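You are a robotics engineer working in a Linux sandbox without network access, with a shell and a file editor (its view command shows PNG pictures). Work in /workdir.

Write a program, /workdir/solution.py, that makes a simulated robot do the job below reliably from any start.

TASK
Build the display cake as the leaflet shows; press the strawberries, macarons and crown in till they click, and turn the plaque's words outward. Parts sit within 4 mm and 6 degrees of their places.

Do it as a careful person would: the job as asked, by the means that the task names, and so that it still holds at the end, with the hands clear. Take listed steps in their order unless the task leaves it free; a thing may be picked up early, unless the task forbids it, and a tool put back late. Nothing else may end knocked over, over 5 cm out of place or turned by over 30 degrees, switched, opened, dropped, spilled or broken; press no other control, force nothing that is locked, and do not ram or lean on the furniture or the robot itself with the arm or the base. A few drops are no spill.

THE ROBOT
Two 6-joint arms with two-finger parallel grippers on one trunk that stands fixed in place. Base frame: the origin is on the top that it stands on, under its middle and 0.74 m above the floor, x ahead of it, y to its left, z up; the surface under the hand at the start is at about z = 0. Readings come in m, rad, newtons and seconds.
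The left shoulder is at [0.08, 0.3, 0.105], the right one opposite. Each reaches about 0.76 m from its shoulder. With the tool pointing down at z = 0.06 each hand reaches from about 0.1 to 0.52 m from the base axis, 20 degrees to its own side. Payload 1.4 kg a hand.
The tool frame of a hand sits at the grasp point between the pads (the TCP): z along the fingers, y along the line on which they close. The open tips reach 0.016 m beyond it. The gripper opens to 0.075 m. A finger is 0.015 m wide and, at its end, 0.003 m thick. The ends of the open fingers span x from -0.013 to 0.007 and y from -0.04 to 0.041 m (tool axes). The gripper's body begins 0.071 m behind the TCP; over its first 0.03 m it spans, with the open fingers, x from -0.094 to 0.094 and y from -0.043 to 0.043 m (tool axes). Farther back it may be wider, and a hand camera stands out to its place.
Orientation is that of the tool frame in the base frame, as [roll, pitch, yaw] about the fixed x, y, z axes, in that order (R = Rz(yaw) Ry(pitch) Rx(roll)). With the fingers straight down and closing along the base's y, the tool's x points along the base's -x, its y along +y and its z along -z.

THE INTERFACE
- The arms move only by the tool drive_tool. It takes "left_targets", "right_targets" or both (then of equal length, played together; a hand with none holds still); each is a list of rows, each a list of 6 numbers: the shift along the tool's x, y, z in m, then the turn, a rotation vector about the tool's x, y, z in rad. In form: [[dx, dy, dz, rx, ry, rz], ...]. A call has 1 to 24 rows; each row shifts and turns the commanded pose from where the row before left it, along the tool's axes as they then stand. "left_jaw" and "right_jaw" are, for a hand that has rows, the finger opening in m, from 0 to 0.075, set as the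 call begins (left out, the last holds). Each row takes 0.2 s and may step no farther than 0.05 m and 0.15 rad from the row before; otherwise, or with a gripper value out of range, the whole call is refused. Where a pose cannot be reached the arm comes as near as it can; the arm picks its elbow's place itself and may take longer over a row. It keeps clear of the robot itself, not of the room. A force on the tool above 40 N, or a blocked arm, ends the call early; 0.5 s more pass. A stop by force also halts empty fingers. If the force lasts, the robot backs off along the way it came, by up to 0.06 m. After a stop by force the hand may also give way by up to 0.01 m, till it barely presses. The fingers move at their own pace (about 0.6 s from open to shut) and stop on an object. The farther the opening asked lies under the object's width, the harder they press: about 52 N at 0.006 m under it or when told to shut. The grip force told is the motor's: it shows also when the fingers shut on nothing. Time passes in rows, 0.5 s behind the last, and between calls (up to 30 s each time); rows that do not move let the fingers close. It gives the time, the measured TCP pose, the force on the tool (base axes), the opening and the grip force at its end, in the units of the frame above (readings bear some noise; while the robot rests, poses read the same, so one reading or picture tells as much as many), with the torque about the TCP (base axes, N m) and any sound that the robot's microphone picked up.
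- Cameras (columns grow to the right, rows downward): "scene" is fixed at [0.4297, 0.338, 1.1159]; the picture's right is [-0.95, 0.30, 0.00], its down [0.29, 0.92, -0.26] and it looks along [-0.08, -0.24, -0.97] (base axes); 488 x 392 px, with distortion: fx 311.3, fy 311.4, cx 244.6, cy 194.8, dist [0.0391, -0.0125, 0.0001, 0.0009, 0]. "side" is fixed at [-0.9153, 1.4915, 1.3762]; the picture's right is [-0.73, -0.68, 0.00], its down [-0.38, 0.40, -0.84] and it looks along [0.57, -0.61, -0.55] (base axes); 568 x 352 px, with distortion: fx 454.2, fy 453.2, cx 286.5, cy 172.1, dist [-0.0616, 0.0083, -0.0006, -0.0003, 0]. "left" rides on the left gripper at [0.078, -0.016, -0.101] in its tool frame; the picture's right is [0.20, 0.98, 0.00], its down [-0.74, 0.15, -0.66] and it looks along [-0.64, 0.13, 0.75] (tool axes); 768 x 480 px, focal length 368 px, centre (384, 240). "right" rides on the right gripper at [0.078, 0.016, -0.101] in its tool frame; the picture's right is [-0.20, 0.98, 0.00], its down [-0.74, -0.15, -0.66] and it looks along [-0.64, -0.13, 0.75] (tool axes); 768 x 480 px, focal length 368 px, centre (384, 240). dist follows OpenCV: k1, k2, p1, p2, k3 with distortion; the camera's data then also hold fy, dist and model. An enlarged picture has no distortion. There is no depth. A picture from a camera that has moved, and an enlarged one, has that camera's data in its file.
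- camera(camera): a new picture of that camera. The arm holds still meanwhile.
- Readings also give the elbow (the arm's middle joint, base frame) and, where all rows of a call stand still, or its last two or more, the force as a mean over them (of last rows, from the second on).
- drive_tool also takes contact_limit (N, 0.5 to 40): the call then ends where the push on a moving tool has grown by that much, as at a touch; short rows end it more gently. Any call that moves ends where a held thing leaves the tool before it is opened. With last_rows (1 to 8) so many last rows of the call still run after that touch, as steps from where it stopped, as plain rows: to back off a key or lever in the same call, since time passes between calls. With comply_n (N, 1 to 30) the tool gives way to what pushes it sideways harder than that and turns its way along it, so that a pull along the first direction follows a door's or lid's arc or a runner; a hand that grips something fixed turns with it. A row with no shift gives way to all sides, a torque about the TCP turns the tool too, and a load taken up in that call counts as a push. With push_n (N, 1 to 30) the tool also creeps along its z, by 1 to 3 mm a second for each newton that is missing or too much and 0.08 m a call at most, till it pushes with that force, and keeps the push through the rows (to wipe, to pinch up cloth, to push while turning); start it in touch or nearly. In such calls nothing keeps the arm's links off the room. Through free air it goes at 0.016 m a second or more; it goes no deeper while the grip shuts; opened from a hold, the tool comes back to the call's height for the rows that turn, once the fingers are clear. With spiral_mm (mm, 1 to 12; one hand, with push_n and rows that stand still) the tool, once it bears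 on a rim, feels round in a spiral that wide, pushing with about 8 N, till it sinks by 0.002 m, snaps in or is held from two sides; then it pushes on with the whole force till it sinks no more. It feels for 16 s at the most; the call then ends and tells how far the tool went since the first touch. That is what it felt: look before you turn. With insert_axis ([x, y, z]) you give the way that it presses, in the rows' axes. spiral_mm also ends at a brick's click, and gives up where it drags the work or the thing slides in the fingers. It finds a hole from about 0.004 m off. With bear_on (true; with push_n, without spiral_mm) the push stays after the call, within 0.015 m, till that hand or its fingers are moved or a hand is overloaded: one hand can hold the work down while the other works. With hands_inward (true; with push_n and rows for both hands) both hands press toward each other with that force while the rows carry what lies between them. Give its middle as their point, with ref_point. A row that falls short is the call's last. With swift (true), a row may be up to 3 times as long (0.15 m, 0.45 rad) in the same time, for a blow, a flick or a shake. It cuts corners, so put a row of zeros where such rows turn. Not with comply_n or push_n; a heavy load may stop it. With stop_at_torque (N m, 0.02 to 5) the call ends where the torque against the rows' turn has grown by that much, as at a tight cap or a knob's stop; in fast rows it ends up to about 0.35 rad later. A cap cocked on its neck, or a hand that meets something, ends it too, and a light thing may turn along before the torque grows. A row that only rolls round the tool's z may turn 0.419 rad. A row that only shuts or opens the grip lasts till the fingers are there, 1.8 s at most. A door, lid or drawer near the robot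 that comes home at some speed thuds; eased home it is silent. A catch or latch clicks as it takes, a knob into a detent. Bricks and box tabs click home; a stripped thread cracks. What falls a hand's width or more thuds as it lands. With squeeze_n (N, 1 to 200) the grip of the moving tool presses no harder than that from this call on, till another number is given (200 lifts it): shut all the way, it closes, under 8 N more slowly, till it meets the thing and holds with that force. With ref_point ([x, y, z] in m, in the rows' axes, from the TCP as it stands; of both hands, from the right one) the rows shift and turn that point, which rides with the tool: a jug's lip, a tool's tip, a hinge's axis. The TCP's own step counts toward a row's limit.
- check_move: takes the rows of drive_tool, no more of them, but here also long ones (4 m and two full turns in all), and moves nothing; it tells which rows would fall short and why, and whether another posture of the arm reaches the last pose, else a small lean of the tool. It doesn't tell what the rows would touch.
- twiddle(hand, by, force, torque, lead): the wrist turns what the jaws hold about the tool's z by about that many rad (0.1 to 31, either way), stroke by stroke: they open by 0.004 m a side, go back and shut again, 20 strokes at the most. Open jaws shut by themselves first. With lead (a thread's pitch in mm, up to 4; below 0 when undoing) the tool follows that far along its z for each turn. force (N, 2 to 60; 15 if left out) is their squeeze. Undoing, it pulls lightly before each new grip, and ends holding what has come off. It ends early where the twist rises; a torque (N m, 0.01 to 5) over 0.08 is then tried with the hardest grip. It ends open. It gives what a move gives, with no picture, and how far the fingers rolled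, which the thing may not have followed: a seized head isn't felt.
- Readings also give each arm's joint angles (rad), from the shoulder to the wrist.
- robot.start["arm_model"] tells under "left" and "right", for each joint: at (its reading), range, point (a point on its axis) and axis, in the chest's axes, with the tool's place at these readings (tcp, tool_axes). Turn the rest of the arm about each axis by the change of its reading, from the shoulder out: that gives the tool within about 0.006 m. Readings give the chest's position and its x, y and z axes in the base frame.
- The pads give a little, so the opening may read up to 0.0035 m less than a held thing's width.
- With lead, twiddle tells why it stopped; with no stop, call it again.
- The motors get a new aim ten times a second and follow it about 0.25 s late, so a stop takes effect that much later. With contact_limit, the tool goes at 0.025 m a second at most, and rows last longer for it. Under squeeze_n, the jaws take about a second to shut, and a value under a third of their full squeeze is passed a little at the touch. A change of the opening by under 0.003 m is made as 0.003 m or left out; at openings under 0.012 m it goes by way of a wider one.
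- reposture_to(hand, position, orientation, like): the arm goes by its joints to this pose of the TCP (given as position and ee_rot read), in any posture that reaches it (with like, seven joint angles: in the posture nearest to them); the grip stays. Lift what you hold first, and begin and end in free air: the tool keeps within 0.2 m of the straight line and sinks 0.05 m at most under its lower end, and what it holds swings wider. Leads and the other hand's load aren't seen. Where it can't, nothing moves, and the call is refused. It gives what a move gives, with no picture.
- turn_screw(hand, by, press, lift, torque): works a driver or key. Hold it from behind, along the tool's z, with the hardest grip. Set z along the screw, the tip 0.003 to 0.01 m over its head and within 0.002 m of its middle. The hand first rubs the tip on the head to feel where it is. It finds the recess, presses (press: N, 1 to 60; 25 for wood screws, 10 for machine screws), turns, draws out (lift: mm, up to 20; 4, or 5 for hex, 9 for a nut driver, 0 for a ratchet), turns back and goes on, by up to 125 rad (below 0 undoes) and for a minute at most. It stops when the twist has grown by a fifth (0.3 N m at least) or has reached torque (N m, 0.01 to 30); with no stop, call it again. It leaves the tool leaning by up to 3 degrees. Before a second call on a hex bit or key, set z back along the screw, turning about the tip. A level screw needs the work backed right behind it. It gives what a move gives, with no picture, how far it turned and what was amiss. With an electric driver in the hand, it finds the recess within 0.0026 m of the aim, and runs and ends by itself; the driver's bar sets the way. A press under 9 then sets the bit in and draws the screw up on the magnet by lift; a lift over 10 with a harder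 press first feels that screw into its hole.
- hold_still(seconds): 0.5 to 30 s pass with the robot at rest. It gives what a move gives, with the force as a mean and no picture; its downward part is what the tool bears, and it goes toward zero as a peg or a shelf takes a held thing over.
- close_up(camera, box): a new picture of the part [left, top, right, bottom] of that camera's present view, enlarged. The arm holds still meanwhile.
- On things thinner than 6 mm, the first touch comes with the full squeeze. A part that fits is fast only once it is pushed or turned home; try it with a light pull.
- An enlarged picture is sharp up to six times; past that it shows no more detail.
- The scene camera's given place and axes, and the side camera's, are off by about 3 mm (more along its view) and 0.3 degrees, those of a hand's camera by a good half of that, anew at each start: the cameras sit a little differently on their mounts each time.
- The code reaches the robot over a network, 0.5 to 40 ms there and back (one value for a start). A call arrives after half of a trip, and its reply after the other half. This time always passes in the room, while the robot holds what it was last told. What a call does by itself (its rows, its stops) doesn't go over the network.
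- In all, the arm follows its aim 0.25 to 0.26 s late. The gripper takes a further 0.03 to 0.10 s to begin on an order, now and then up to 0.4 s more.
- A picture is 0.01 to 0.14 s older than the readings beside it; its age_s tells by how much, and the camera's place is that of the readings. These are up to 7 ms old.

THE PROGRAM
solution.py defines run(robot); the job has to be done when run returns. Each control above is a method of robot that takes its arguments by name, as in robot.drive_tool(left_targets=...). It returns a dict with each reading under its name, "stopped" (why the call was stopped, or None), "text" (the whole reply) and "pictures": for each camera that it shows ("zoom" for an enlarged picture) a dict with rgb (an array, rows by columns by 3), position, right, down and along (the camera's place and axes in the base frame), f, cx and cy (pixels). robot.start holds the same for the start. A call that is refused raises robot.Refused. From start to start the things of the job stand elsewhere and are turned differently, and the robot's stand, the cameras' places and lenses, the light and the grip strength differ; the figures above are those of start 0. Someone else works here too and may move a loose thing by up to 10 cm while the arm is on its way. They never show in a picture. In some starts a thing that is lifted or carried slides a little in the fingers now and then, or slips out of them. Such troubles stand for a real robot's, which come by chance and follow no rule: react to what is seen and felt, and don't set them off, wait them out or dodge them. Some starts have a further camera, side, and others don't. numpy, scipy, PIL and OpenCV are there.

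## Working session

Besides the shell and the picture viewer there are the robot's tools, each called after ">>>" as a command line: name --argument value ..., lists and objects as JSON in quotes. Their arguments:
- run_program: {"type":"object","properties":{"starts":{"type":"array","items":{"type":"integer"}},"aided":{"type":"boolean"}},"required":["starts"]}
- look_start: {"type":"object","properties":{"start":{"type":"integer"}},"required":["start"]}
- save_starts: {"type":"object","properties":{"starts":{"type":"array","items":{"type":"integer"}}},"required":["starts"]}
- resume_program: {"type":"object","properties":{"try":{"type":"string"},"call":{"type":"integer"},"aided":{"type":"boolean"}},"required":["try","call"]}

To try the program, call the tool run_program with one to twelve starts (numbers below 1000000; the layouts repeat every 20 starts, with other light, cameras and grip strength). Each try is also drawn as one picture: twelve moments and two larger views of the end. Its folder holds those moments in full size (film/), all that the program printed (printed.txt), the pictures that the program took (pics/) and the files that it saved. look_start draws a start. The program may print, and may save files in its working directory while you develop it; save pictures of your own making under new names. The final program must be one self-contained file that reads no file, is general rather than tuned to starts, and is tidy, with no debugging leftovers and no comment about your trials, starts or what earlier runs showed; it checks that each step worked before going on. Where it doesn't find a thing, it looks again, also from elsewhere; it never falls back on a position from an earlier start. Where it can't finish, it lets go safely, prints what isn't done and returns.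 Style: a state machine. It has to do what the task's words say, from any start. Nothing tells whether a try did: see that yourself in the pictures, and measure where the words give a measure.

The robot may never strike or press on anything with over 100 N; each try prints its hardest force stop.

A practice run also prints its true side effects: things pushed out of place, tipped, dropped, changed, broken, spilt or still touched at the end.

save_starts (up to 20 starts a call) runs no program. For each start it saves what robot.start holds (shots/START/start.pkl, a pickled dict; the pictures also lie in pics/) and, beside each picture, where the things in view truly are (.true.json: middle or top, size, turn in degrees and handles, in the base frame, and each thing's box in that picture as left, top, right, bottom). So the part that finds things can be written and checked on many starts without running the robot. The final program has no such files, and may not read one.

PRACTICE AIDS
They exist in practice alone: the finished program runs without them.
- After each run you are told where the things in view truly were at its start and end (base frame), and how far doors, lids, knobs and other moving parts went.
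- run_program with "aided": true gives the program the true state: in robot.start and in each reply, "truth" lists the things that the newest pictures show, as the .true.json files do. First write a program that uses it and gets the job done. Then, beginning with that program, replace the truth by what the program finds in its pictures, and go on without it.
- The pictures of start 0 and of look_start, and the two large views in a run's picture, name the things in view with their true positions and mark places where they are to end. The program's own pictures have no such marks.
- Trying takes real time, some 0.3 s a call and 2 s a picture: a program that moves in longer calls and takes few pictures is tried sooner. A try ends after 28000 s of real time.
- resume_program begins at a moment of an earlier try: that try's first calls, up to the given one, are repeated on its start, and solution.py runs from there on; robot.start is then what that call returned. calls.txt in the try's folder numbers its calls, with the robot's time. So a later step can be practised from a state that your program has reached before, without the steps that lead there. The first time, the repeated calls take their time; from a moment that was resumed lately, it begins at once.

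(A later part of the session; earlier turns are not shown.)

```bash
cd /workdir && cat src/f_planning.py
```

```text
# ---------------------------------------------------------------- planning

JOINT_COST = np.array([0.45, 0.45, 0.4, 0.28, 0.2, 0.14])
LINKS = sum(len(spheres) for spheres in LINK_SPHERES)


def sphere_gaps(centres, radii, other_centres, other_radii):
    """For sets of spheres (..., n, 3): the least gap of each set to one other set."""
    points = centres.reshape(-1, 3)
    r = np.broadcast_to(radii, centres.shape[:-1]).ravel()
    reach = (other_radii.max() + 0.04 + r)[:, None]
    near = np.nonzero(np.all((points > other_centres.min(0) - reach) & (points < other_centres.max(0) + reach), 1))[0]
    gaps = np.full(len(points), 0.04)
    for batch in np.array_split(near, len(near) // 20000 + 1):
        if len(batch):
            gaps[batch] = (cdist(points[batch], other_centres) - other_radii).min(1) - r[batch]
    return gaps.reshape(centres.shape[:-1]).min(-1)


class Space:
    """The free space of one arm, with a given opening and load, among solids and beside the other arm."""

    def __init__(self, arm, solids, opening, load=None, other=None):
        self.arm, self.solids, self.opening, self.load = arm, solids, opening, load
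        self.other = other and other.spheres(other.q, other.width, other.load())

    def gaps(self, q, enough=0.03):
        """The clearance at joint vectors; negative too where they are out of reach. The links keep 1 cm more."""
        q = np.asarray(q)
        gaps, valid = np.full(q.shape[:-1], -1.0), self.arm.room(q) > 0
        if valid.any():
            centres, radii = self.arm.spheres(q[valid], self.opening, self.load)
            padded = radii + 0.01 * (np.arange(len(radii)) >= len(radii) - LINKS)
            gap = clearance(centres, padded, self.solids, enough)
            shoulder = np.broadcast_to(arm_base(self.arm.hand), (len(centres), 1, 3))
            trunk = np.concatenate([centres[:, -LINKS:3 - LINKS], shoulder], 1)
            own = np.linalg.norm(centres[:, :-LINKS, None] - trunk[:, None], axis=-1) - radii[:-LINKS, None] - 0.052
            gap = np.minimum(gap, own.min((1, 2)))
            gaps[valid] = gap if self.other is None else np.minimum(gap, sphere_gaps(centres, padded, *self.other))
        return gaps

    def route(self, start, goal, margin=0.018):
        """Corners of a joint path that keeps a margin, except near ends that don't; None where none is found."""
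        ends = np.array([start, goal])
        end_gaps, end_points = np.minimum(self.gaps(ends, margin + 0.01), margin), self.arm.tool_at(ends)[:, :3, 3]
        end_room = np.minimum(self.arm.room(ends), 0.02)

        def free(q):
            away = np.linalg.norm(self.arm.tool_at(q)[:, None, :3, 3] - end_points, axis=-1)
            needed = np.minimum((end_gaps - 0.002 + 0.2 * away).min(1), margin)
            return (self.gaps(q, margin + 0.01) >= needed) & (self.arm.room(q) >= end_room.min() - 0.005)

        def passable(a, b):
            return free(np.linspace(a, b, int(np.abs((b - a) * JOINT_COST).sum() / 0.018) + 3)[1:-1]).all()

        if passable(start, goal):
            return [goal]
        rng = np.random.default_rng(0)
        raised = np.concatenate([self.arm.joints(shifted(self.arm.tool_at(ends), UP * z)) for z in (0.03, 0.06, 0.1, 0.15)])
        for count in (150, 500):
            along = start + rng.choice([0, 0, 0.3, 0.5, 0.7, 1, 1], (count, 1)) * (goal - start)
            scatter = rng.normal(size=(count, 6)) * rng.uniform(0.02, 0.16, (count, 1)) / JOINT_COST
            nodes = np.vstack([raised[np.isfinite(raised).all(1)], along + scatter - [0, 0.1, 0.1, 0, 0, 0]])
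            nodes = np.vstack([ends, nodes[free(nodes)]])
            lengths, checked = cdist(nodes * JOINT_COST, nodes * JOINT_COST) ** 1.15 + 0.05, set()
            lengths[0, 1] = lengths[1, 0] = 0
            for _ in range(count):
                before = dijkstra(lengths, indices=1, return_predecessors=True)[1]
                if before[0] < 0:
                    break
                chain = [0]
                while chain[-1] != 1:
                    chain.append(before[chain[-1]])
                for i, j in zip(chain, chain[1:]):
                    if (i, j) not in checked and not passable(nodes[i], nodes[j]):
                        lengths[i, j] = lengths[j, i] = 0
                        break
                    checked.add((i, j))
                else:
                    return list(nodes[chain[1:]])
        return None


def viewpoints(arm, point, distances, count=3000):
    """Joint vectors, within reach, from which the hand's camera sees a point just above the fingertips."""
    rng = np.random.default_rng(1)
    R = rot(2, rng.uniform(0, 2 * np.pi, count)) @ rot(1, rng.uniform(2.1, 3.1, count)) @ rot(2, rng.uniform(0, 2 * np.pi, count))
    cameras = frame(R @ rot(0, -0.3), point - R[:, :, 2] * rng.uniform(*distances, (count, 1)))
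    q = arm.joints(cameras @ inverse(arm.mount))
    return q[arm.room(q) > 0.15]


FINGERTIP, JAW_SLACK, HOVER, STANDOFF = 0.0155, 0.013, 0.045, 0.05
HANDOVER_COST, REGRIP_COST = 3.5, 18.0
# How awkward it is to place a part at each hold angle, in degrees. At -40 the camera looks along its axis.
AWKWARDNESS = ((-180, 40), (-105, 12), (-70, 8), (-40, 8), (-15, 4), (0, 1), (12, 0), (30, 0), (50, 1), (70, 3.5), (95, 9), (180, 40))


def hold_angle(hold):
    """The angle from the fingers to a held part's foot; positive where the foot points to the camera's side."""
    return np.arctan2(-hold[..., 0, 2], -hold[..., 2, 2])


def flipped(kind, pose):
    return pose @ frame(rot(0, np.pi), [0, 0, kind.low + kind.high])


def alike(kind, pose, count=36):
    """The poses, over turns about its axis, that leave a part the same."""
    count = {TIER: 4, PLAQUE: 1}.get(kind, count)
    return pose @ frame(rot(2, 2 * np.pi * np.arange(count) / count))


def nearest_tool(kind, pose, hold, tool):
    """Of the tool poses that give a hold on a part at a pose, the one that is turned least from a given one."""
    tools = alike(kind, pose, 720) @ inverse(hold)
    return tools[np.argmax(np.einsum("nij,ij->n", tools[:, :3, :3], tool[:3, :3]))]


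class Holds:
    """Ways to hold a part: its poses in the tool's frame, the widths of the grip, their firmness, their ease for placing."""

    def __init__(self, kind, poses, widths, firmness):
        self.kind, self.poses, self.widths, self.firmness = kind, np.array(poses), np.array(widths), np.array(firmness)
        angles = np.degrees(hold_angle(self.poses))
        self.ease = -np.interp(np.abs(angles) + 12 if kind is TIER else angles, *zip(*AWKWARDNESS))

    def tools(self, pose):
        """Tool poses (hold, turn) for a part at a pose."""
        return alike(self.kind, pose)[None] @ inverse(self.poses)[:, None]


@functools.cache
def all_holds(kind):
    """The holds in which nothing but the pads meets the part."""
    found, solids = [], part_solids(kind, np.eye(4))
    depths = ((0.004, -2.5), (0.0065, -1.0), (0.011, 0.0)) if kind in (PILLAR, CANDLE, PLAQUE) else ((0.0065, -1.0), (0.011, 0.0))
    for (z, width, spin), (depth, firmness) in itertools.product(kind.grips, depths):
        spheres = hand_spheres("left", width + 0.002)
        for angle in np.radians(np.arange(-180, 180, 10)):
            R = rot(1, angle + np.pi) @ rot(2, spin)
            pose = frame(R, [0.0015 - 0.4 * depth, 0, FINGERTIP - depth] - R[:, 2] * z)
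            if clearance(apply(inverse(pose), spheres[:, :3]), spheres[:, 3], solids) > -0.0003:
                found.append((pose, width, firmness - 4 * (width > 0.05)))
    return Holds(kind, *zip(*found))


def held(arm):
    """The hold that an arm has now; for a reversible part, either way up."""
    kind = arm.part.kind
    poses = [arm.hold] + [flipped(kind, arm.hold)] * kind.reversible
    return Holds(kind, poses, [arm.width + 0.002] * len(poses), [0.0] * len(poses))


def gap_merit(gaps):
    return -np.interp(gaps, [-0.004, 0, 0.002, 0.004, 0.007, 0.012], [40, 12, 6, 2.5, 0.8, 0])


def room_merit(room):
    return -np.interp(room, [0, 0.1, 0.3], [4, 1, 0])


def rate_descents(arm, holds, tools, solids, wanted=True, least=0.0015):
    """The merit of coming straight down to each tool pose with the jaws a little open; -inf where it can't be done."""
    merits = np.full(tools.shape[:2], -np.inf)
    q = arm.joints(np.stack([shifted(tools, UP * z) for z in (0, 0.008, 0.02, HOVER)]))
    room = arm.room(q).min(0)
    for width in np.unique(holds.widths):
        chosen = (room > 0.04) & ((holds.widths == width) & wanted)[:, None]
        space, gaps = Space(arm, solids, width + JAW_SLACK), np.where(chosen, 0.012, -1.0)
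        for step, spare in zip(q, (0, 0.0005, 0.001, 0.003)):
            chosen = gaps > least
            gaps[chosen] = np.minimum(gaps[chosen], space.gaps(step[chosen], 0.015) - spare)
        chosen = gaps > least
        merits[chosen] = (gap_merit(gaps) + room_merit(room) - 1.5 * (1 + tools[..., 2, 2]))[chosen]
    return merits


class Plan:
    """A tool pose for an arm, with the hold that it gives on a part and the merit of going there."""

    def __init__(self, merit=-np.inf, arm=None, tool=None, hold=None, width=None, **details):
        self.merit, self.arm, self.tool, self.hold, self.width = merit, arm, tool, hold, width
        self.__dict__.update(details)

    def __bool__(self):
        return bool(np.isfinite(self.merit))


def best_of(plans):
    return max(plans, key=lambda plan: plan.merit, default=Plan())


def meetings(giver, kind, poses, width, merits):
    """Plans for the other hand to pinch a part that lies at one of the poses; their tools are in the giver's frame.

    merits tell what each of the kind's holds is worth to that hand.
    """
    holds, plans = all_holds(kind), []
    for i, pose in itertools.product(np.argsort(-merits)[:30], poses):
        if merits[i] > best_of(plans).merit - 3:
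            tools = alike(kind, pose, 24) @ inverse(holds.poses[i])
            gaps = np.full(len(tools), 0.04)
            for back, retreat in ((0, None), (0, 0.0), (0.012, None), (0.03, None), (0, 0.015), (0, 0.035)):
                giving = hand_spheres(giver, width + (-0.002 if retreat is None else JAW_SLACK))
                taking = hand_spheres(OTHER[giver], holds.widths[i] + (JAW_SLACK if retreat is None else 0))
                gaps = np.minimum(gaps, sphere_gaps(apply(tools @ frame(p=-back * UP), taking[:, :3]), taking[:, 3],
                                                    giving[:, :3] - (retreat or 0) * UP, giving[:, 3]))
                tools, gaps = tools[gaps > 0.001], gaps[gaps > 0.001]
            plans += [Plan(merits[i] + gap_merit(gap), None, tool, holds.poses[i], holds.widths[i]) for tool, gap in zip(tools, gaps)]
    return plans


class Prospects:
    """What each hold of a kind is worth to each arm on the way to a seat.

    A part goes there directly, by way of the other hand, or after being set down and gripped anew.
    Handovers count as hoped for until best() needs to know.
    """

    def __init__(self, kind, direct):
        self.kind, self.direct, self.hoped, self.known = kind, direct, {}, set()
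        for hand, merits in direct.items():
            passed = -REGRIP_COST if kind is TIER else direct[OTHER[hand]].max() - HANDOVER_COST
            self.hoped[hand] = np.maximum(merits, max(passed, -REGRIP_COST))

    def best(self, hand, merits):
        """The hold whose prospect and given merit add up to the most, and that sum."""
        holds, hoped, direct = all_holds(self.kind), self.hoped[hand], self.direct[hand]
        while True:
            i = np.argmax(hoped + merits)
            if (hand, i) in self.known or hoped[i] <= max(direct[i], -REGRIP_COST) or not np.isfinite(merits[i]):
                return i, hoped[i] + merits[i]
            poses = [holds.poses[i]] + [flipped(self.kind, holds.poses[i])] * self.kind.reversible
            meeting = best_of(meetings(hand, self.kind, poses, holds.widths[i], self.direct[OTHER[hand]] + holds.firmness))
            hoped[i] = max(direct[i], meeting.merit - HANDOVER_COST, -REGRIP_COST)
            self.known.add((hand, i))


class Planner:
    """Chooses how to pick, hand over, place, press and set down."""

    def __init__(self, body, world):
        self.body, self.world = body, world

    def placing_merits(self, arm, kind, seats):
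        """For each hold of a kind, the merit of the best way to place it in one of the seats."""
        holds, solids = all_holds(kind), self.world.solids()
        rated = [rate_descents(arm, holds, holds.tools(self.world.cake @ seat.local), solids, holds.ease > -12) for seat in seats]
        return holds.ease + np.max(rated, (0, 2))

    def prospects(self, kind, seats):
        return Prospects(kind, {hand: self.placing_merits(arm, kind, seats) for hand, arm in self.body.arms.items()})

    def pick(self, part, arm, prospects, least=0.0015, turn_cost=0.0):
        kind, plans = part.kind, []
        holds, solids = all_holds(kind), self.world.solids([part])
        for pose in [part.pose] + [flipped(kind, part.pose)] * kind.reversible:
            tools = holds.tools(pose)
            merits = rate_descents(arm, holds, tools, solids, least=least) + holds.firmness[:, None]
            merits -= turn_cost * np.sqrt(np.maximum(3 - np.einsum("...ij,ij", tools[..., :3, :3], arm.tool[:3, :3]), 0))
            i, merit = prospects.best(arm.hand, merits.max(1))
            plans.append(Plan(merit - 3 * part.failures, arm, tools[i, merits[i].argmax()], holds.poses[i], holds.widths[i],
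                              part=part, least=least))
        return best_of(plans)

    def descent(self, arm, poses, least=0.0015):
        """The best way for an arm to lower what it holds to one of some poses; index tells to which."""
        holds, solids, plans = held(arm), self.world.solids(), []
        for index, pose in enumerate(poses):
            tools = holds.tools(pose)
            merits = rate_descents(arm, holds, tools, solids, least=least)
            merits -= np.nan_to_num(np.linalg.norm((arm.joints(tools) - arm.q) * JOINT_COST, axis=-1)) - holds.ease[:, None]
            i, k = np.unravel_index(merits.argmax(), merits.shape)
            plans.append(Plan(merits[i, k], arm, tools[i, k], holds.poses[i], holds.widths[i], index=index))
        return best_of(plans)

    def place(self, arm, seats, least=0.0015):
        return self.descent(arm, [self.world.cake @ seat.local for seat in seats], least)

    def free_spots(self, arm, radius):
        """Level spots on an arm's side of the table, far from other things and from each other."""
        world = self.world
        grid = np.stack(np.meshgrid(np.arange(-0.2, 0.1, 0.02), SIDE[arm.hand] * np.arange(0.17, 0.47, 0.02), 0.0), -1)
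        spots = apply(world.station, grid.reshape(-1, 3))
        levels = world.levels(spots[:, None] + ring(radius + 0.01, 8))
        reach = np.linalg.norm((spots - arm_base(arm.hand))[:, :2], axis=1)
        spots = (spots + levels[:, :1] * UP)[(np.ptp(levels, axis=1) < 0.001) & (reach > 0.16) & (reach < 0.42)]
        things = [solid for solid in world.solids() if solid.high[2] > 0.015]
        gaps, chosen = clearance(spots[:, None] + 0.015 * UP, np.array([radius]), things, 0.06), []
        for spot, gap in zip(spots[np.argsort(-gaps)], np.sort(-gaps)):
            if gap < 0 and all(np.linalg.norm(spot - other) > 0.05 for other in chosen):
                chosen.append(spot)
        return chosen[:4]

    def set_down(self, arm, prospects):
        """A way to lay what an arm holds where it can be gripped better, or at least safely; pose is where it will rest."""
        kind, plans = arm.part.kind, []
        rests = [tilt for tilt in kind.rests if tilt > 1 or kind not in (PILLAR, CANDLE, PLAQUE)]
        as_held = [abs(hold_angle(arm.hold))]
        for tilts, lift in ((rests, 0.0), (rests, 0.008), (as_held, 0.002), (as_held, 0.012)):
            for spot in self.free_spots(arm, kind.shape.radius):
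                for pose in resting_poses(kind, spot, spot[2], tilts)[::2]:
                    plan = self.descent(arm, [shifted(pose, UP * lift)])
                    if plan:
                        again = best_of(self.pick(Part(kind, pose), other, prospects) for other in self.body.arms.values())
                        plan.merit, plan.pose = plan.merit + 2 * max(again.merit, -30), pose
                        plans.append(plan)
                if len(plans) > 4:
                    break
            if plans:
                break
        return best_of(plans)

    def meetings(self, giver, seats):
        """The meetings for what an arm holds, best first; the taker's camera should see the part as it comes."""
        taker, kind = self.body.other(giver), giver.part.kind
        merits = self.placing_merits(taker, kind, seats) + all_holds(kind).firmness
        plans = sorted(meetings(giver.hand, kind, held(giver).poses, giver.width + 0.002, merits), key=lambda plan: -plan.merit)[:40]
        points = apply(giver.hold, kind.shape.points[::len(kind.shape.points) // 40 + 1])
        for plan in plans:
            eye = (plan.tool @ frame(p=-STANDOFF * UP) @ taker.mount)[:3, 3]
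            plan.merit -= 5 * screened(eye, points, hand_bodies(np.eye(4), giver.width)).mean()
        return sorted(plans, key=lambda plan: -plan.merit)

    def handover(self, giver, seats):
        """A way to pass a part to the other hand; stand is the giver's joint vector for it."""
        taker, solids, plans = self.body.other(giver), self.world.solids(), []
        rng = np.random.default_rng(2)
        places = rng.uniform((0.2, -0.12, 0.15), (0.42, 0.12, 0.32), (12000, 3))
        tools = frame(Rotation.from_quat(rng.normal(size=(len(places), 4))).as_matrix(), places)
        stands = giver.joints(np.stack([tools, tools @ frame(p=-STANDOFF * UP)]))
        room = giver.room(stands).min(0)
        tools, stands, room = tools[room > 0.15], stands[:, room > 0.15], room[room > 0.15]
        for meeting in self.meetings(giver, seats)[:10]:
            q = taker.joints(np.stack([tools @ meeting.tool, tools @ meeting.tool @ frame(p=-STANDOFF * UP)]))
            least = np.minimum(room, taker.room(q).min(0))
            merits = np.where(least > 0.15, 2 * room_merit(least / 1.5) - 8 * (tools[:, 2, 3] - 0.15), -np.inf)
            merits -= np.linalg.norm((stands[0] - giver.q) * JOINT_COST, axis=1)
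            for i in np.argsort(-merits)[:25]:
                if not np.isfinite(merits[i]):
                    break
                giving, taking = giver.spheres(stands[0, i], FULL_OPENING), taker.spheres(q[0, i], FULL_OPENING)
                apart = min(sphere_gaps(a[0][-LINKS:], a[1][-LINKS:], *b) for a, b in ((giving, taking), (taking, giving)))
                free = min(Space(arm, solids, FULL_OPENING).gaps(at).min() for arm, at in ((giver, stands[:, i]), (taker, q[:, i])))
                if min(apart, free) > 0.025:
                    plans.append(Plan(meeting.merit + merits[i], taker, tools[i] @ meeting.tool, meeting.hold, meeting.width,
                                      stand=stands[0, i]))
                    break
        return best_of(plans)

    def press(self, arm, seat):
        """A way to press a seated part down with the shut fingertips; point is where they touch it, in the tool's frame."""
        top = apply(self.world.cake @ seat.local, [0, 0, seat.kind.high if seat.kind is not CROWN else 0.012])
        yaw, tilt, roll = (a.ravel() for a in np.meshgrid(np.arange(24) * np.pi / 12, np.arange(0, 1.2, 0.1), np.arange(12) * np.pi / 6))
        R = rot(2, yaw) @ rot(1, np.pi - tilt) @ rot(2, roll)
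        points = np.c_[0.001 - 0.0045 * np.clip(R[:, 2, 0] / 0.15, -1, 1), -0.002 * np.clip(R[:, 2, 1] / 0.15, -1, 1),
                       np.full(len(R), FINGERTIP)]
        tools = frame(R, top - np.einsum("nij,nj->ni", R, points))
        q = arm.joints(np.stack([tools, shifted(tools, UP * 0.025)]))
        lean = 28 * leaning(arm.hand, np.nan_to_num(q[0]), points.mean(0))
        room = np.minimum(arm.room(q).min(0), arm.room(q[0] + lean) + 0.05)
        gaps = np.full(len(R), -1.0)
        gaps[room > -0.2] = Space(arm, self.world.solids([seat.part]), 0.0).gaps(q[:, room > -0.2]).min(0)
        merits = gap_merit(gaps / 1.5) + room_merit(room) + 20 * np.minimum(room, 0) - 2 * tilt - 10 * np.abs(lean[:, 3:]).max(1)
        merits = np.where(gaps > 0.003, merits - np.linalg.norm((q[0] - arm.q) * JOINT_COST, axis=1), -np.inf)
        i = merits.argmax()
        return Plan(merits[i], arm, tools[i], point=points[i])
```

```bash
cd /workdir && cat src/g_looking.py
```

```text
# ---------------------------------------------------------------- looking

AREAS = {"left": ((-250, 140), (110, 530)), "right": ((-200, 290), (-530, -110)), "middle": ((-200, 125), (-150, 150))}
HOME_AREA = {STRAWBERRY: "left", MACARON: "left", CROWN: "left", PLAQUE: "left", PILLAR: "right", TIER: "right", CANDLE: "right"}
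FOLDS = [(-0.3, 1.7, 0.9), (-0.9, 1.9, 1.0), (-1.3, 2.2, 1.0), (-0.9, 1.3, 1.2)]


def held_sighting(view, kind, hold, bodies):
    """Find a part between the pads, in a view whose pose is in the tool's frame."""
    pinch = np.array([-0.002, 0, 0.006])
    square = frame(swing(hold[:3, 2], hold[:3, 2] * [1, 0, 1]) @ hold[:3, :3], hold[:3, 3] * [1, 0, 1])
    square = shifted(square, (apply(hold, kind.shape.centre) - apply(square, kind.shape.centre)) * [1, 0, 1])
    poses = [frame(R, pinch - R @ pinch) @ square for R in rot(1, 0.16 * np.arange(-5, 6) / (3 if kind is TIER else 1))]
    return recognise(view, kind, poses, [], bodies, (0.004, 0.0012, 0.004, 0.04, 0.12, 0.04), False, hold)


class Eyes:
    """Finds the cake and the parts with the cameras, and keeps the world up to date."""

    def __init__(self, body, world):
        self.body, self.world = body, world
        pictures = body.robot.start["pictures"]
        self.poses = {name: camera_pose(pictures[name]) for name in ("scene", "side") if name in pictures}
        self.whites = {name: guess_white(pictures[name]["rgb"]) for name in self.poses}

    def fixed_view(self, camera, points=None, picture=None):
        """A view of a fixed camera, with the robot's own parts marked as covered."""
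        picture = picture or self.body.picture(camera, self.poses[camera], points)
        given = camera_pose(self.body.robot.start["pictures"][camera])
        view = View(picture, self.poses[camera] @ inverse(given) @ camera_pose(picture), self.whites[camera])
        for arm in self.body.arms.values():
            centres, radii = arm.spheres(arm.q, arm.width, arm.load())
            view.cover(centres, radii + (0.008 if arm.calibrated else 0.016))
            view.cover(arm_base(arm.hand) - np.outer([-0.03, 0.02, 0.07], UP), [0.055] * 3)
        view.cover(np.linspace((0, 0, 0.02), (-0.19, 0, 0.6), 15), np.r_[0.06, 0.05, [0.035] * 13])
        return view

    def area_points(self, area):
        return apply(self.world.station, block(*AREAS[area], (0, 60)) / 1000)

    def find_layout(self, view):
        """Find the station and the cake, coarsely, in a whole view."""
        world = self.world
        world.station = search_level(view, STATION, level_poses(np.arange(0.15, 0.52, 0.012), np.arange(-0.24, 0.25, 0.012),
                                                                np.arange(-0.4, 0.41, 0.04)))
        self.find_cake_coarsely(view)

    def find_cake_coarsely(self, view):
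        steps = np.arange(-0.15, 0.151, 0.006)
        self.world.move_cake(search_level(view, CAKE, self.world.station @ level_poses(steps, steps, np.arange(-0.5, 0.51, 0.05))))

    def park(self, arms, points, solids=None, yaws=(0, 0.3, 0.6, 1.1, 1.55, 2.0)):
        """Move arms to where they hide the fewest of some points from the scene camera."""
        eye = self.poses["scene"][:3, 3]
        rays, solids = unit(points - eye), solids or self.world.solids()
        for arm in arms:
            q = np.array([(yaw * SIDE[arm.hand], *fold, 0, 0) for yaw in yaws for fold in FOLDS])
            space = Space(arm, solids, FULL_OPENING, arm.load(), self.body.other(arm))
            over_table = np.isfinite(self.world.levels(arm.tool_at(q)[:, None, :3, 3] + ring(0.05, 4))).all(1)
            q = np.vstack([q[(space.gaps(q, 0.06) > 0.035) & (over_table | (arm.part is None))], arm.q])
            centres, radii = arm.spheres(q, arm.width, arm.load())
            along = (centres - eye) @ rays.T
            hidden = np.any(np.sum((centres - eye) ** 2, -1)[..., None] - along ** 2 < (radii[:, None] + 0.015) ** 2, 1)
            for best in np.argsort(hidden.mean(1) + 0.02 * np.linalg.norm((q - arm.q) * JOINT_COST, axis=1))[:4]:
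                route = [] if best == len(q) - 1 else space.route(arm.q, q[best], 0.03)
                if route is not None:
                    if route:
                        self.body.travel({arm: route})
                    break

    def table_points(self, areas=tuple(AREAS)):
        grids = [np.meshgrid(np.linspace(*AREAS[area][0], 9), np.linspace(*AREAS[area][1], 9), 20.0) for area in areas]
        return apply(self.world.station, np.vstack([np.stack(grid, -1).reshape(-1, 3) for grid in grids]) / 1000)

    def fix_cake(self, camera="scene", anchor=False):
        """Fit the cake in an enlarged view. With anchor the camera's height is corrected too. Returns the view."""
        world = self.world
        view = self.fixed_view(camera, apply(world.cake, block((-170, 120), (-130, 130), (0, 110)) / 1000))
        others = [(part.kind.shape, part.pose) for part in world.parts if part.seat is not None]
        start = best_shift(view, CAKE, world.cake, others, 40, np.arange(-0.12, 0.13, 0.04))
        for _ in range(2):
            fit = fit_pose([view], CAKE, start, others, (8, 5, 3, 2.5), world.cake, (0.05, 0.05, 0.01 if anchor else 0.0005, 0.003, 0.003, 0.2))
            white = icing_white(view, fit.pose) if anchor and fit.share > 0.3 else None
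            if white is not None:
                view.white = self.whites[camera] = white
            start = fit.pose
        if fit.share < 0.3 or fit.count < 60:
            raise Trouble("the cake doesn't show")
        world.move_cake(fit.pose)
        if anchor:
            correction = world.cake @ inverse(fit.pose)
            self.poses[camera], view.pose = correction @ self.poses[camera], correction @ view.pose
        return view

    def cake_stayed(self):
        """Whether the scene camera shows the cake where it was."""
        before = self.world.cake
        self.fix_cake()
        off = difference(self.world.cake, before)
        return np.linalg.norm(off[:3]) < 0.003 and abs(off[5]) < 0.02

    def first_survey(self):
        world, arms = self.world, self.body.arms.values()
        self.find_layout(self.fixed_view("scene", picture=self.body.robot.start["pictures"]["scene"]))
        unknown_parts = [slab(world.station, (-260, 300), (-530, 530), (0, 92))]
        self.park(arms, self.table_points(), world.solids() + unknown_parts)
        self.find_layout(self.fixed_view("scene"))
        views = {"middle": self.fix_cake(anchor=True)}
        views.update({area: self.fixed_view("scene", self.area_points(area)) for area in ("left", "right")})
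        fit = fit_pose(list(views.values()), STATION, world.station, world.bodies(), (16, 10, 6, 4, 2.5),
                       spread=(0.02, 0.02, 0.0003, 0.001, 0.001, 0.05))
        world.station = frame(rot(2, yaw_of(fit.pose)), fit.pose[:3, 3] * [1, 1, 0])
        world.parts = []
        world.find_in_racks(views.values())
        self.search(views)

    def survey(self, camera="scene"):
        """With the arms out of the way, look again at the cake and at the loose parts. Returns the view of the cake."""
        world = self.world
        self.park(self.body.arms.values(), self.table_points())
        views = {area: self.fixed_view(camera, self.area_points(area)) for area in ("left", "right")}
        if camera == "scene":
            try:
                views["middle"] = self.fix_cake()
            except Trouble:
                self.find_cake_coarsely(self.fixed_view(camera))
                views["middle"] = self.fix_cake()
        else:
            views["middle"] = self.fixed_view(camera, self.area_points("middle"))
        for part in [part for part in world.parts if part.loose]:
            strength = 0.6 if part.kind in (CANDLE, PLAQUE) else 0.3
            if camera == "scene" and any(world.contradicts(view, part, strength) for view in views.values()):
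                world.forget(part)
        self.search(views)
        return views["middle"]

    def sweep(self, kind):
        """Look over the table with the hands' cameras till a missing part of a kind is found."""
        missing = self.world.missing(kind)
        for area in sorted(AREAS, key=lambda name: name != HOME_AREA[kind]):
            (x0, x1), (y0, y1) = AREAS[area]
            for x, y in itertools.product(np.linspace(x0, x1, 5)[1::2], np.linspace(y0, y1, 5)[1::2]):
                arm = self.visit(apply(self.world.station, np.array([x, y, 20]) / 1000), UP, (0.26, 0.36))
                if arm:
                    self.world.find_parts(self.body.hand_view(arm), kind)
                if self.world.missing(kind) < missing:
                    return

    def visit(self, point, toward, distances=(0.16, 0.28), without=None):
        """Bring a hand's camera to where it sees a point, from about a direction or its opposite. Returns that arm."""
        world = self.world
        for arm in sorted(self.body.arms.values(), key=lambda arm: -SIDE[arm.hand] * point[1]):
            q = viewpoints(arm, point, distances)
            q = q[Space(arm, world.solids(), FULL_OPENING).gaps(q, 0.05) > 0.03]
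            eyes = (arm.tool_at(q) @ arm.mount)[:, :3, 3]
            facing = np.abs(unit(eyes - point) @ toward)
            for i in np.argsort(np.linalg.norm((q - arm.q) * JOINT_COST, axis=1) - 3 * np.minimum(facing, 0.8))[:12]:
                if facing[i] > 0.4 and not screened(eyes[i], point[None], world.bodies(without))[0]:
                    self.make_way(arm)
                    route = Space(arm, world.solids(), FULL_OPENING, None, self.body.other(arm)).route(arm.q, q[i])
                    if route is not None:
                        self.body.travel({arm: route}, FULL_OPENING)
                        return arm
        return None

    def make_way(self, arm):
        """Send the other arm aside unless it is there."""
        other = self.body.other(arm)
        if SIDE[other.hand] * other.q[0] < 0.5 or other.tool[2, 3] < 0.12:
            self.park([other], self.table_points(), yaws=(1.1, 1.55, 2.0))

    def search(self, views):
        for kind in (TIER, STRAWBERRY, MACARON, CANDLE, PLAQUE, CROWN, PILLAR):
            for area in sorted(views, key=lambda name: name != HOME_AREA[kind]):
                self.world.find_parts(views[area], kind)

    def calibrate(self, arm, count=6):
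        """Learn an arm's errors by looking at the cake from unlike postures."""
        world = self.world
        arm.forget_errors()
        q = viewpoints(arm, apply(world.cake, [-0.02, 0, 0.06]), (0.2, 0.33))
        space = Space(arm, world.solids(), FULL_OPENING, None, self.body.other(arm))
        q = q[space.gaps(q, 0.06) > 0.039]
        visited, whites, misses = [arm.q], [], []
        arm.white = guess_white(self.body.robot.start["pictures"][arm.hand]["rgb"])
        for attempt in range(2 * count):
            if len(arm.sightings) >= count and max(misses) < 3:
                break
            goal = q[np.argmax(cdist(q, visited).min(1))]
            visited.append(goal)
            route = space.route(arm.q, goal, 0.03)
            if route is None:
                continue
            self.body.travel({arm: route}, FULL_OPENING)
            view = self.body.hand_view(arm)
            if not whites:
                view.white = guess_white(view.rgb)
            pose = best_shift(view, CAKE, world.cake, (), 60 if len(arm.sightings) < 3 else 20, np.arange(-0.1, 0.11, 0.05))
            for reaches in ((14, 10, 6, 4), (4, 2.5, 2.5)):
                fit = fit_pose([view], CAKE, pose, (), reaches, spread=(0.05,) * 3 + (0.2,) * 3)
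                pose, white = fit.pose, icing_white(view, fit.pose) if fit.share > 0.3 else None
                view.white = view.white if white is None else white
            if fit.share > 0.45 and fit.count > 150:
                whites.append(view.white)
                arm.white = np.median(whites, 0)
                arm.sight(view, fit, world.cake)
                misses = arm.calibrate()
                if len(misses) > 3 and misses.max() > 4:
                    del arm.sightings[misses.argmax()]
                    misses = arm.calibrate()
        if len(arm.sightings) < 4:
            raise Trouble(f"the {arm.hand} camera doesn't find the cake")
        self.park([arm], self.table_points())
        arm.calibrated = self.cake_stayed()

    def seat_from_hand(self, arm, seat):
        """A seat's pose as this hand's camera sees it now; where that shows too little, as the scene camera does."""
        view, world = self.body.hand_view(arm), self.world
        shape, pose = CAKE, world.cake
        if seat.kind in (CROWN, CANDLE):
            shape, pose = TIER.shape, world.cake @ frame(p=[0, 0, TIER_FOOT / 1000])
        others = [body for body in world.bodies() if body[0] is not shape]
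        others += [(arm.part.kind.shape, arm.tool @ arm.hold)] if arm.part else []
        fit = fit_pose([view], shape, pose, others, (9, 6, 4, 2.5), spread=(0.003,) * 3 + (0.005, 0.005, 0.01 if shape is CAKE else 0.03))
        if fit.share > 0.45 and fit.count > 40:
            return fit.pose @ inverse(pose) @ world.cake @ seat.local
        if not self.cake_stayed():
            raise Trouble("the cake isn't where it was")
        return world.cake @ seat.local

    def part_from_hand(self, arm, part):
        """Look at a loose part from close by, and correct its pose. Returns whether it is there."""
        world, kind = self.world, part.kind
        view = self.body.hand_view(arm, around(part.middle, kind.shape.radius + 0.015))
        poses = [part.pose] + world.resting_near(view, kind, view.project(part.middle))
        sighting = recognise(view, kind, poses, world.ground(), world.bodies(part), resting(kind), True, part.pose)
        if sighting:
            about_face = kind is PLAQUE and sighting.pose[:3, 0] @ part.pose[:3, 0] < 0
            part.pose = world.grounded(view, kind, sighting.pose) @ frame(rot(2, np.pi * about_face))
        return bool(sighting)

    def part_in_seat(self, arm, seat):
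        """Whether a hand's camera shows the part upright in its seat: from where it is, or else from elsewhere."""
        part = seat.part
        for toward in (None, unit(part.middle * [1, 1, 0] - self.world.cake[:3, 3] + 0.03 * UP), UP):
            arm = arm if toward is None else self.visit(part.middle, toward, without=part)
            if arm and self.world.in_seat(self.body.hand_view(arm, around(part.middle, part.kind.shape.radius + 0.015)), seat):
                return True
        return False

    def part_in_hand(self, arm, holder):
        """Look with an arm's camera at what it or the other one holds. Returns the sighting, in this arm's tool frame."""
        kind, tool = holder.part.kind, arm.tool
        view = self.body.hand_view(arm, around(apply(holder.tool @ holder.hold, kind.shape.centre), kind.shape.radius + 0.01))
        view.pose = inverse(tool) @ view.pose
        bodies = [(shape, inverse(tool) @ pose) for shape, pose in self.world.bodies()]
        if holder is arm:
            return held_sighting(view, kind, arm.hold, bodies)
        giver = inverse(tool) @ holder.tool
        pose = giver @ holder.hold
        return recognise(view, kind, [pose], [], bodies + hand_bodies(giver, holder.width), (0.004,) * 3 + (0.06,) * 3, False, pose)

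    def read_words(self, part):
        """Look at a face of the plaque. Returns whether its words are on its -x face, or None where it isn't there."""
        arm = self.visit(part.middle, part.pose[:3, 0], without=part)
        if arm is None:
            raise Trouble("no camera gets a view of the plaque's face")
        if not self.part_from_hand(arm, part):
            return None
        view = self.body.hand_view(arm, around(part.middle, 0.04))
        side = np.sign(apply(inverse(part.pose), view.eye)[0])
        y, z = np.meshgrid(np.linspace(-0.02, 0.02, 50), np.linspace(0.013, 0.034, 30))
        face = view.project(apply(part.pose, np.stack([0 * y + 0.003 * side, y, z], -1)))
        brightness = sample(view.rgb, face).mean(-1)
        written = np.mean(brightness > np.percentile(brightness, 30) + 0.25 * view.white.mean()) > 0.06
        return written == (side < 0)
```

```bash
cd /workdir && cat src/h_job.py
```

```text
# ---------------------------------------------------------------- the job

State = enum.Enum("State", "SURVEY CALIBRATE CHOOSE SEARCH READ PICK INSPECT HAND_OVER PLACE CHECK PRESS SET_DOWN "
                           "RECOVER REVIEW FINISH DONE")

PRESS_FORCES = (8, 13, 18, 23, 28, 32)
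PROBES = np.vstack([np.zeros((2, 3)), ring(0.0025, 4, 0.4), ring(0.0045, 6)])
EMPTY_WIDTH = 0.0015
MOST_TROUBLES, MOST_ATTEMPTS = 40, 10


class Job:
    """The state machine. Each state is a method that returns the next state; a Trouble leads to RECOVER."""

    def __init__(self, robot):
        self.body, self.world = Body(robot), World()
        self.eyes, self.planner = Eyes(self.body, self.world), Planner(self.body, self.world)
        self.arms = list(self.body.arms.values())
        self.arm, self.plan, self.seat, self.prospects, self.step = None, None, None, None, None
        self.troubles, self.searches, self.handovers, self.presses = 0, 0, 0, 0

    def run(self):
        state = State.SURVEY
        while state is not State.DONE:
            try:
                state = getattr(self, state.name.lower())()
            except (Trouble, self.body.robot.Refused) as trouble:
                print(f"{state.name.lower()}: {trouble}")
                self.troubles += 1
                if self.troubles < MOST_TROUBLES and state is not State.FINISH:
                    state = State.RECOVER
                else:
                    self.troubles = max(self.troubles, MOST_TROUBLES)
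                    state = State.FINISH if self.troubles < MOST_TROUBLES + 4 else State.DONE
        self.report()

    # ---- helpers

    def open_seats(self):
        """The unfinished seats of the leaflet's present step."""
        seats = [seat for seat in self.world.seats if not seat.done and not seat.given_up]
        return [seat for seat in seats if seat.kind is seats[0].kind]

    def empty_seats(self, kind):
        return [seat for seat in self.world.seats if seat.kind is kind and seat.part is None and not seat.given_up]

    def give_up(self, seats):
        """Leave seats unfinished, and with them those that rest on them."""
        above = {PILLAR: (TIER, CROWN, CANDLE), TIER: (CROWN, CANDLE)}.get(seats[0].kind, ())
        for seat in self.world.seats:
            seat.given_up = seat.given_up or seat in seats or seat.kind in above

    def go(self, arm, q, jaw=None):
        """Move an arm through free air to a joint vector."""
        space = Space(arm, self.world.solids(), max(arm.width, jaw or 0), arm.load(), self.body.other(arm))
        route = space.route(arm.q, q) or space.route(arm.q, q, 0.008)
        if route is None:
            raise Trouble(f"no free way for the {arm.hand} arm")
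        self.body.travel({arm: route}, jaw)

    def hover(self, arm, tool, jaw=None, height=HOVER):
        self.eyes.make_way(arm)
        self.go(arm, arm.joints(shifted(tool, UP * height)), jaw)

    def take(self, arm, part, plan):
        """Shut the jaws on a part, and check by their opening that they have it."""
        self.body.grip(arm, 0.0)
        if not max(plan.width - 0.0075, EMPTY_WIDTH) < arm.width < plan.width + 0.004:
            self.body.grip(arm, plan.width + JAW_SLACK)
            raise Trouble(f"the {arm.hand} fingers missed the {part.kind.name}")
        arm.part, arm.hold, part.holder, self.arm = part, plan.hold, arm, arm

    def release(self, arm):
        """Open the jaws and draw the hand back."""
        self.body.grip(arm, arm.width + 0.002 + JAW_SLACK)
        if arm.part.holder is arm:
            arm.part.holder = None
        arm.part = None
        self.body.withdraw(arm)

    def look_at_hold(self, arm):
        if arm.width < EMPTY_WIDTH:
            raise Trouble(f"the {arm.part.kind.name} has left the fingers")
        sighting = self.eyes.part_in_hand(arm, arm)
        if sighting:
            arm.hold = sighting.pose

    def lower(self, arm, tool, kind):
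        """Lower a held part gently towards a tool pose. Returns whether it went into the hole."""
        body, clicks = self.body, self.body.clicks
        body.line(arm, shifted(tool, UP * (kind.entry + 0.004)))
        body.settle(arm, shifted(tool, UP * (kind.entry + 0.003)), 0.0005, 4)
        body.touch(arm)
        body.line(arm, shifted(tool, -UP * 0.002), 0.005)
        deepest = body.bear_down(arm, arm.hold[:3, 3], (4.0 if kind.clicks or kind is TIER else 2.0,))
        return deepest[2, 3] - tool[2, 3] < kind.entry - 0.0045 or (kind.clicks and body.clicks > clicks)

    def look_further(self, kind, stage):
        """Look for a part: from above, from the side, then from close by."""
        if stage % 3 == 0:
            self.eyes.survey()
        elif stage % 3 == 1 and "side" in self.eyes.poses:
            self.eyes.survey("side")
        elif stage % 3 == 2 and self.world.missing(kind):
            self.eyes.sweep(kind)

    # ---- states

    def survey(self):
        self.eyes.first_survey()
        return State.CALIBRATE

    def calibrate(self):
        """Learn each arm's errors, then account for every part, so that none stands unseen in the arms' way."""
        arm = next((arm for arm in self.arms if not arm.calibrated), None)
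        if arm:
            self.eyes.make_way(arm)
            self.eyes.calibrate(arm)
            if not arm.calibrated:
                raise Trouble("the cake was moved")
            return State.CALIBRATE
        for kind, stage in itertools.product(KINDS, range(3)):
            if self.world.missing(kind) and self.step is None:
                self.look_further(kind, stage)
        return State.CHOOSE

    def choose(self):
        seats = self.open_seats()
        step, self.step = self.step, seats[0].kind if seats else State.FINISH
        if step not in (None, self.step):
            return State.REVIEW
        if not seats:
            return State.FINISH
        self.seat = next((seat for seat in seats if seat.part), None)
        if self.seat:
            return State.PRESS
        parts = [part for part in self.world.parts if part.kind is self.step and part.loose and part.failures < MOST_ATTEMPTS]
        if parts and not parts[0].words_known:
            self.plan = Plan(part=parts[0])
            return State.READ
        self.prospects = self.planner.prospects(self.step, seats)
        for least in (0.0015, -0.003):
            self.plan = best_of(self.planner.pick(part, arm, self.prospects, least) for part in parts for arm in self.arms)
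            if self.plan:
                return State.PICK
        return State.SEARCH

    def search(self):
        """Look again for a part that is missing or can't be reached."""
        self.searches += 1
        if self.searches > 6:
            self.give_up(self.open_seats())
            self.searches = 0
        else:
            self.look_further(self.step, self.searches - 1)
        return State.CHOOSE

    def read(self):
        """Find out on which face of the plaque its words are."""
        part = self.plan.part
        part.failures += 1
        outward = self.eyes.read_words(part)
        if outward is None:
            self.world.forget(part)
        else:
            part.pose, part.words_known = part.pose @ frame(rot(2, 0.0 if outward else np.pi)), True
        return State.CHOOSE

    def pick(self):
        plan, body = self.plan, self.body
        arm, part = plan.arm, plan.part
        part.failures += 1
        for _ in range(3):
            self.hover(arm, plan.tool, plan.width + JAW_SLACK + 0.012)
            if not self.eyes.part_from_hand(arm, part):
                self.world.forget(part)
                raise Trouble(f"the {part.kind.name} isn't where it was")
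            plan = self.planner.pick(part, arm, self.prospects, plan.least, turn_cost=4.0)
            if not plan:
                return State.CHOOSE
            away = difference(shifted(plan.tool, UP * HOVER), arm.tool)
            if np.linalg.norm(away[:3]) < 0.015 and np.linalg.norm(away[3:]) < 0.3:
                break
        else:
            self.hover(arm, plan.tool)
        arm.retreat = shifted(plan.tool, UP * HOVER)
        body.line(arm, shifted(plan.tool, UP * 0.035), jaw=plan.width + JAW_SLACK)
        body.line(arm, plan.tool)
        body.settle(arm, plan.tool, 0.001, 2)
        self.take(arm, part, plan)
        body.withdraw(arm)
        self.handovers = 0
        return State.INSPECT

    def inspect(self):
        """See how the part lies in the fingers, and decide how to go on with it."""
        arm, part = self.arm, self.arm.part
        self.look_at_hold(arm)
        seats = self.empty_seats(part.kind)
        if not seats or part.failures >= MOST_ATTEMPTS:
            return State.SET_DOWN
        self.plan = self.planner.place(arm, seats)
        if self.plan.merit < -HANDOVER_COST - 4 and self.handovers < 3 and part.kind is not TIER:
            handover = self.planner.handover(arm, seats)
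            if handover.merit - HANDOVER_COST + 2 > self.plan.merit:
                self.plan = handover
                return State.HAND_OVER
        if self.plan.merit < -REGRIP_COST and part.failures > 3:
            self.plan = self.planner.place(arm, seats, -0.001)
        elif self.plan.merit < -REGRIP_COST:
            return State.SET_DOWN
        if not self.plan:
            return State.SET_DOWN
        self.seat = seats[self.plan.index]
        return State.PLACE

    def hand_over(self):
        plan, body, giver = self.plan, self.body, self.arm
        taker, part, back = plan.arm, giver.part, frame(p=-STANDOFF * UP)
        self.handovers += 1
        self.eyes.make_way(giver)
        self.go(giver, plan.stand)
        self.go(taker, taker.joints(plan.tool @ back), plan.width + JAW_SLACK + 0.012)
        sighting = self.eyes.part_in_hand(taker, giver)
        if not sighting:
            raise Trouble(f"the {taker.hand} camera doesn't find the {part.kind.name} in the other hand")
        pose = taker.tool @ sighting.pose
        if plan.hold[:3, 2] @ sighting.pose[:3, 2] < 0 and part.kind.reversible:
            pose = flipped(part.kind, pose)
        tool = nearest_tool(part.kind, pose, plan.hold, plan.tool)
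        taker.retreat = tool @ back
        body.line(taker, tool @ frame(p=-0.035 * UP), jaw=plan.width + JAW_SLACK)
        body.line(taker, tool)
        body.settle(taker, tool, 0.001, 2)
        self.take(taker, part, plan)
        taker.retreat, giver.retreat, giver.touching = None, giver.tool_at(giver.aim) @ back, True
        self.release(giver)
        return State.INSPECT

    def place(self):
        """Carry the part to its seat, line it up by eye, feel that it goes in, and press it home if it should click."""
        arm, seat, body, tool = self.arm, self.seat, self.body, self.plan.tool
        part, kind, clicks = arm.part, seat.kind, body.clicks
        part.failures += 1
        arm.hold = self.plan.hold
        self.hover(arm, tool)
        for probe in PROBES:
            target = self.eyes.seat_from_hand(arm, seat)
            self.look_at_hold(arm)
            before, tool = tool, nearest_tool(kind, target, arm.hold, tool)
            if np.linalg.norm(difference(tool, before)[3:]) > 0.3:
                body.withdraw(arm)
                return State.INSPECT
            arm.retreat, seat.tried = shifted(tool, UP * HOVER), True
            body.line(arm, shifted(tool, UP * (kind.entry + 0.02)))
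            if self.lower(arm, shifted(tool, probe), kind):
                break
            body.line(arm, shifted(tool, UP * (kind.entry + 0.02)))
            arm.touching = False
        else:
            raise Trouble(f"the {kind.name} doesn't go into its seat")
        if kind.clicks and body.clicks == clicks:
            body.bear_down(arm, arm.hold[:3, 3], PRESS_FORCES)
        self.world.fill(seat, part)
        seat.clicked, self.presses, self.searches = body.clicks > clicks, 0, 0
        body.line(arm, arm.tool)
        self.release(arm)
        return State.CHOOSE if kind.clicks and seat.clicked else State.CHECK

    def check(self):
        if not self.eyes.part_in_seat(self.arm, self.seat):
            self.world.forget(self.seat.part)
            raise Trouble(f"the {self.seat.kind.name} isn't in its seat")
        return State.CHOOSE

    def press(self):
        """Press a part that hasn't clicked yet with the shut fingertips."""
        seat, body, clicks = self.seat, self.body, self.body.clicks
        self.presses += 1
        plan = best_of(self.planner.press(arm, seat) for arm in self.arms)
        if not plan or self.presses > 3:
            self.give_up([seat])
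            return State.CHOOSE
        arm = self.arm = plan.arm
        self.hover(arm, plan.tool, 0.03, 0.025)
        tool = shifted(plan.tool, (self.eyes.seat_from_hand(arm, seat) - seat.part.pose)[:3, 3])
        arm.retreat = shifted(tool, UP * 0.025)
        body.grip(arm, 0.0)
        body.settle(arm, shifted(tool, UP * 0.012), 0.0007)
        body.touch(arm)
        body.line(arm, tool, 0.005)
        body.bear_down(arm, plan.point, PRESS_FORCES)
        seat.clicked = body.clicks > clicks
        body.withdraw(arm)
        body.grip(arm, FULL_OPENING)
        return State.CHOOSE if seat.clicked else State.CHECK

    def set_down(self):
        arm, body = self.arm, self.body
        plan = self.planner.set_down(arm, self.prospects)
        if not plan:
            raise Trouble(f"no place to set the {arm.part.kind.name} down")
        self.hover(arm, plan.tool)
        arm.retreat = shifted(plan.tool, UP * HOVER)
        body.settle(arm, shifted(plan.tool, UP * 0.006))
        body.touch(arm)
        body.line(arm, shifted(plan.tool, -UP * 0.002))
        arm.part.pose = plan.pose
        self.release(arm)
        return State.CHOOSE

    def recover(self):
        """Get the hands into free air, find out what they still hold, and look at the table again."""
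        if not self.world.parts:
            return State.SURVEY
        self.clear_hands()
        self.eyes.survey()
        self.arm = next((arm for arm in self.arms if arm.part), None)
        return State.INSPECT if self.arm else State.CALIBRATE

    def clear_hands(self):
        for arm in self.arms:
            if arm.part and arm.part.seat:
                self.release(arm)
            elif arm.part:
                self.body.grip(arm, 0.0)
                if arm.width < EMPTY_WIDTH:
                    self.world.forget(arm.part)
                    arm.part = None
                    self.body.grip(arm, 0.02)
            self.body.withdraw(arm)

    def review(self):
        """After each of the leaflet's steps, see that what stands loose in its seat is still there."""
        view = self.eyes.survey()
        for seat in self.world.seats:
            if seat.part and not seat.clicked and self.world.contradicts(view, seat.part):
                self.seat, self.arm = seat, None
                self.check()
        return State.CHOOSE

    def finish(self):
        self.clear_hands()
        for self.arm in self.arms:
            if self.arm.part:
                self.set_down()
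        if self.world.parts:
            self.eyes.park(self.arms, self.eyes.table_points())
        return State.DONE

    def report(self):
        undone = [seat.kind.name + (" (not clicked home)" if seat.part else "") for seat in self.world.seats if not seat.done]
        print("Not done: " + ", ".join(undone) if undone else "The cake is built.")


def run(robot):
    Job(robot).run()
```

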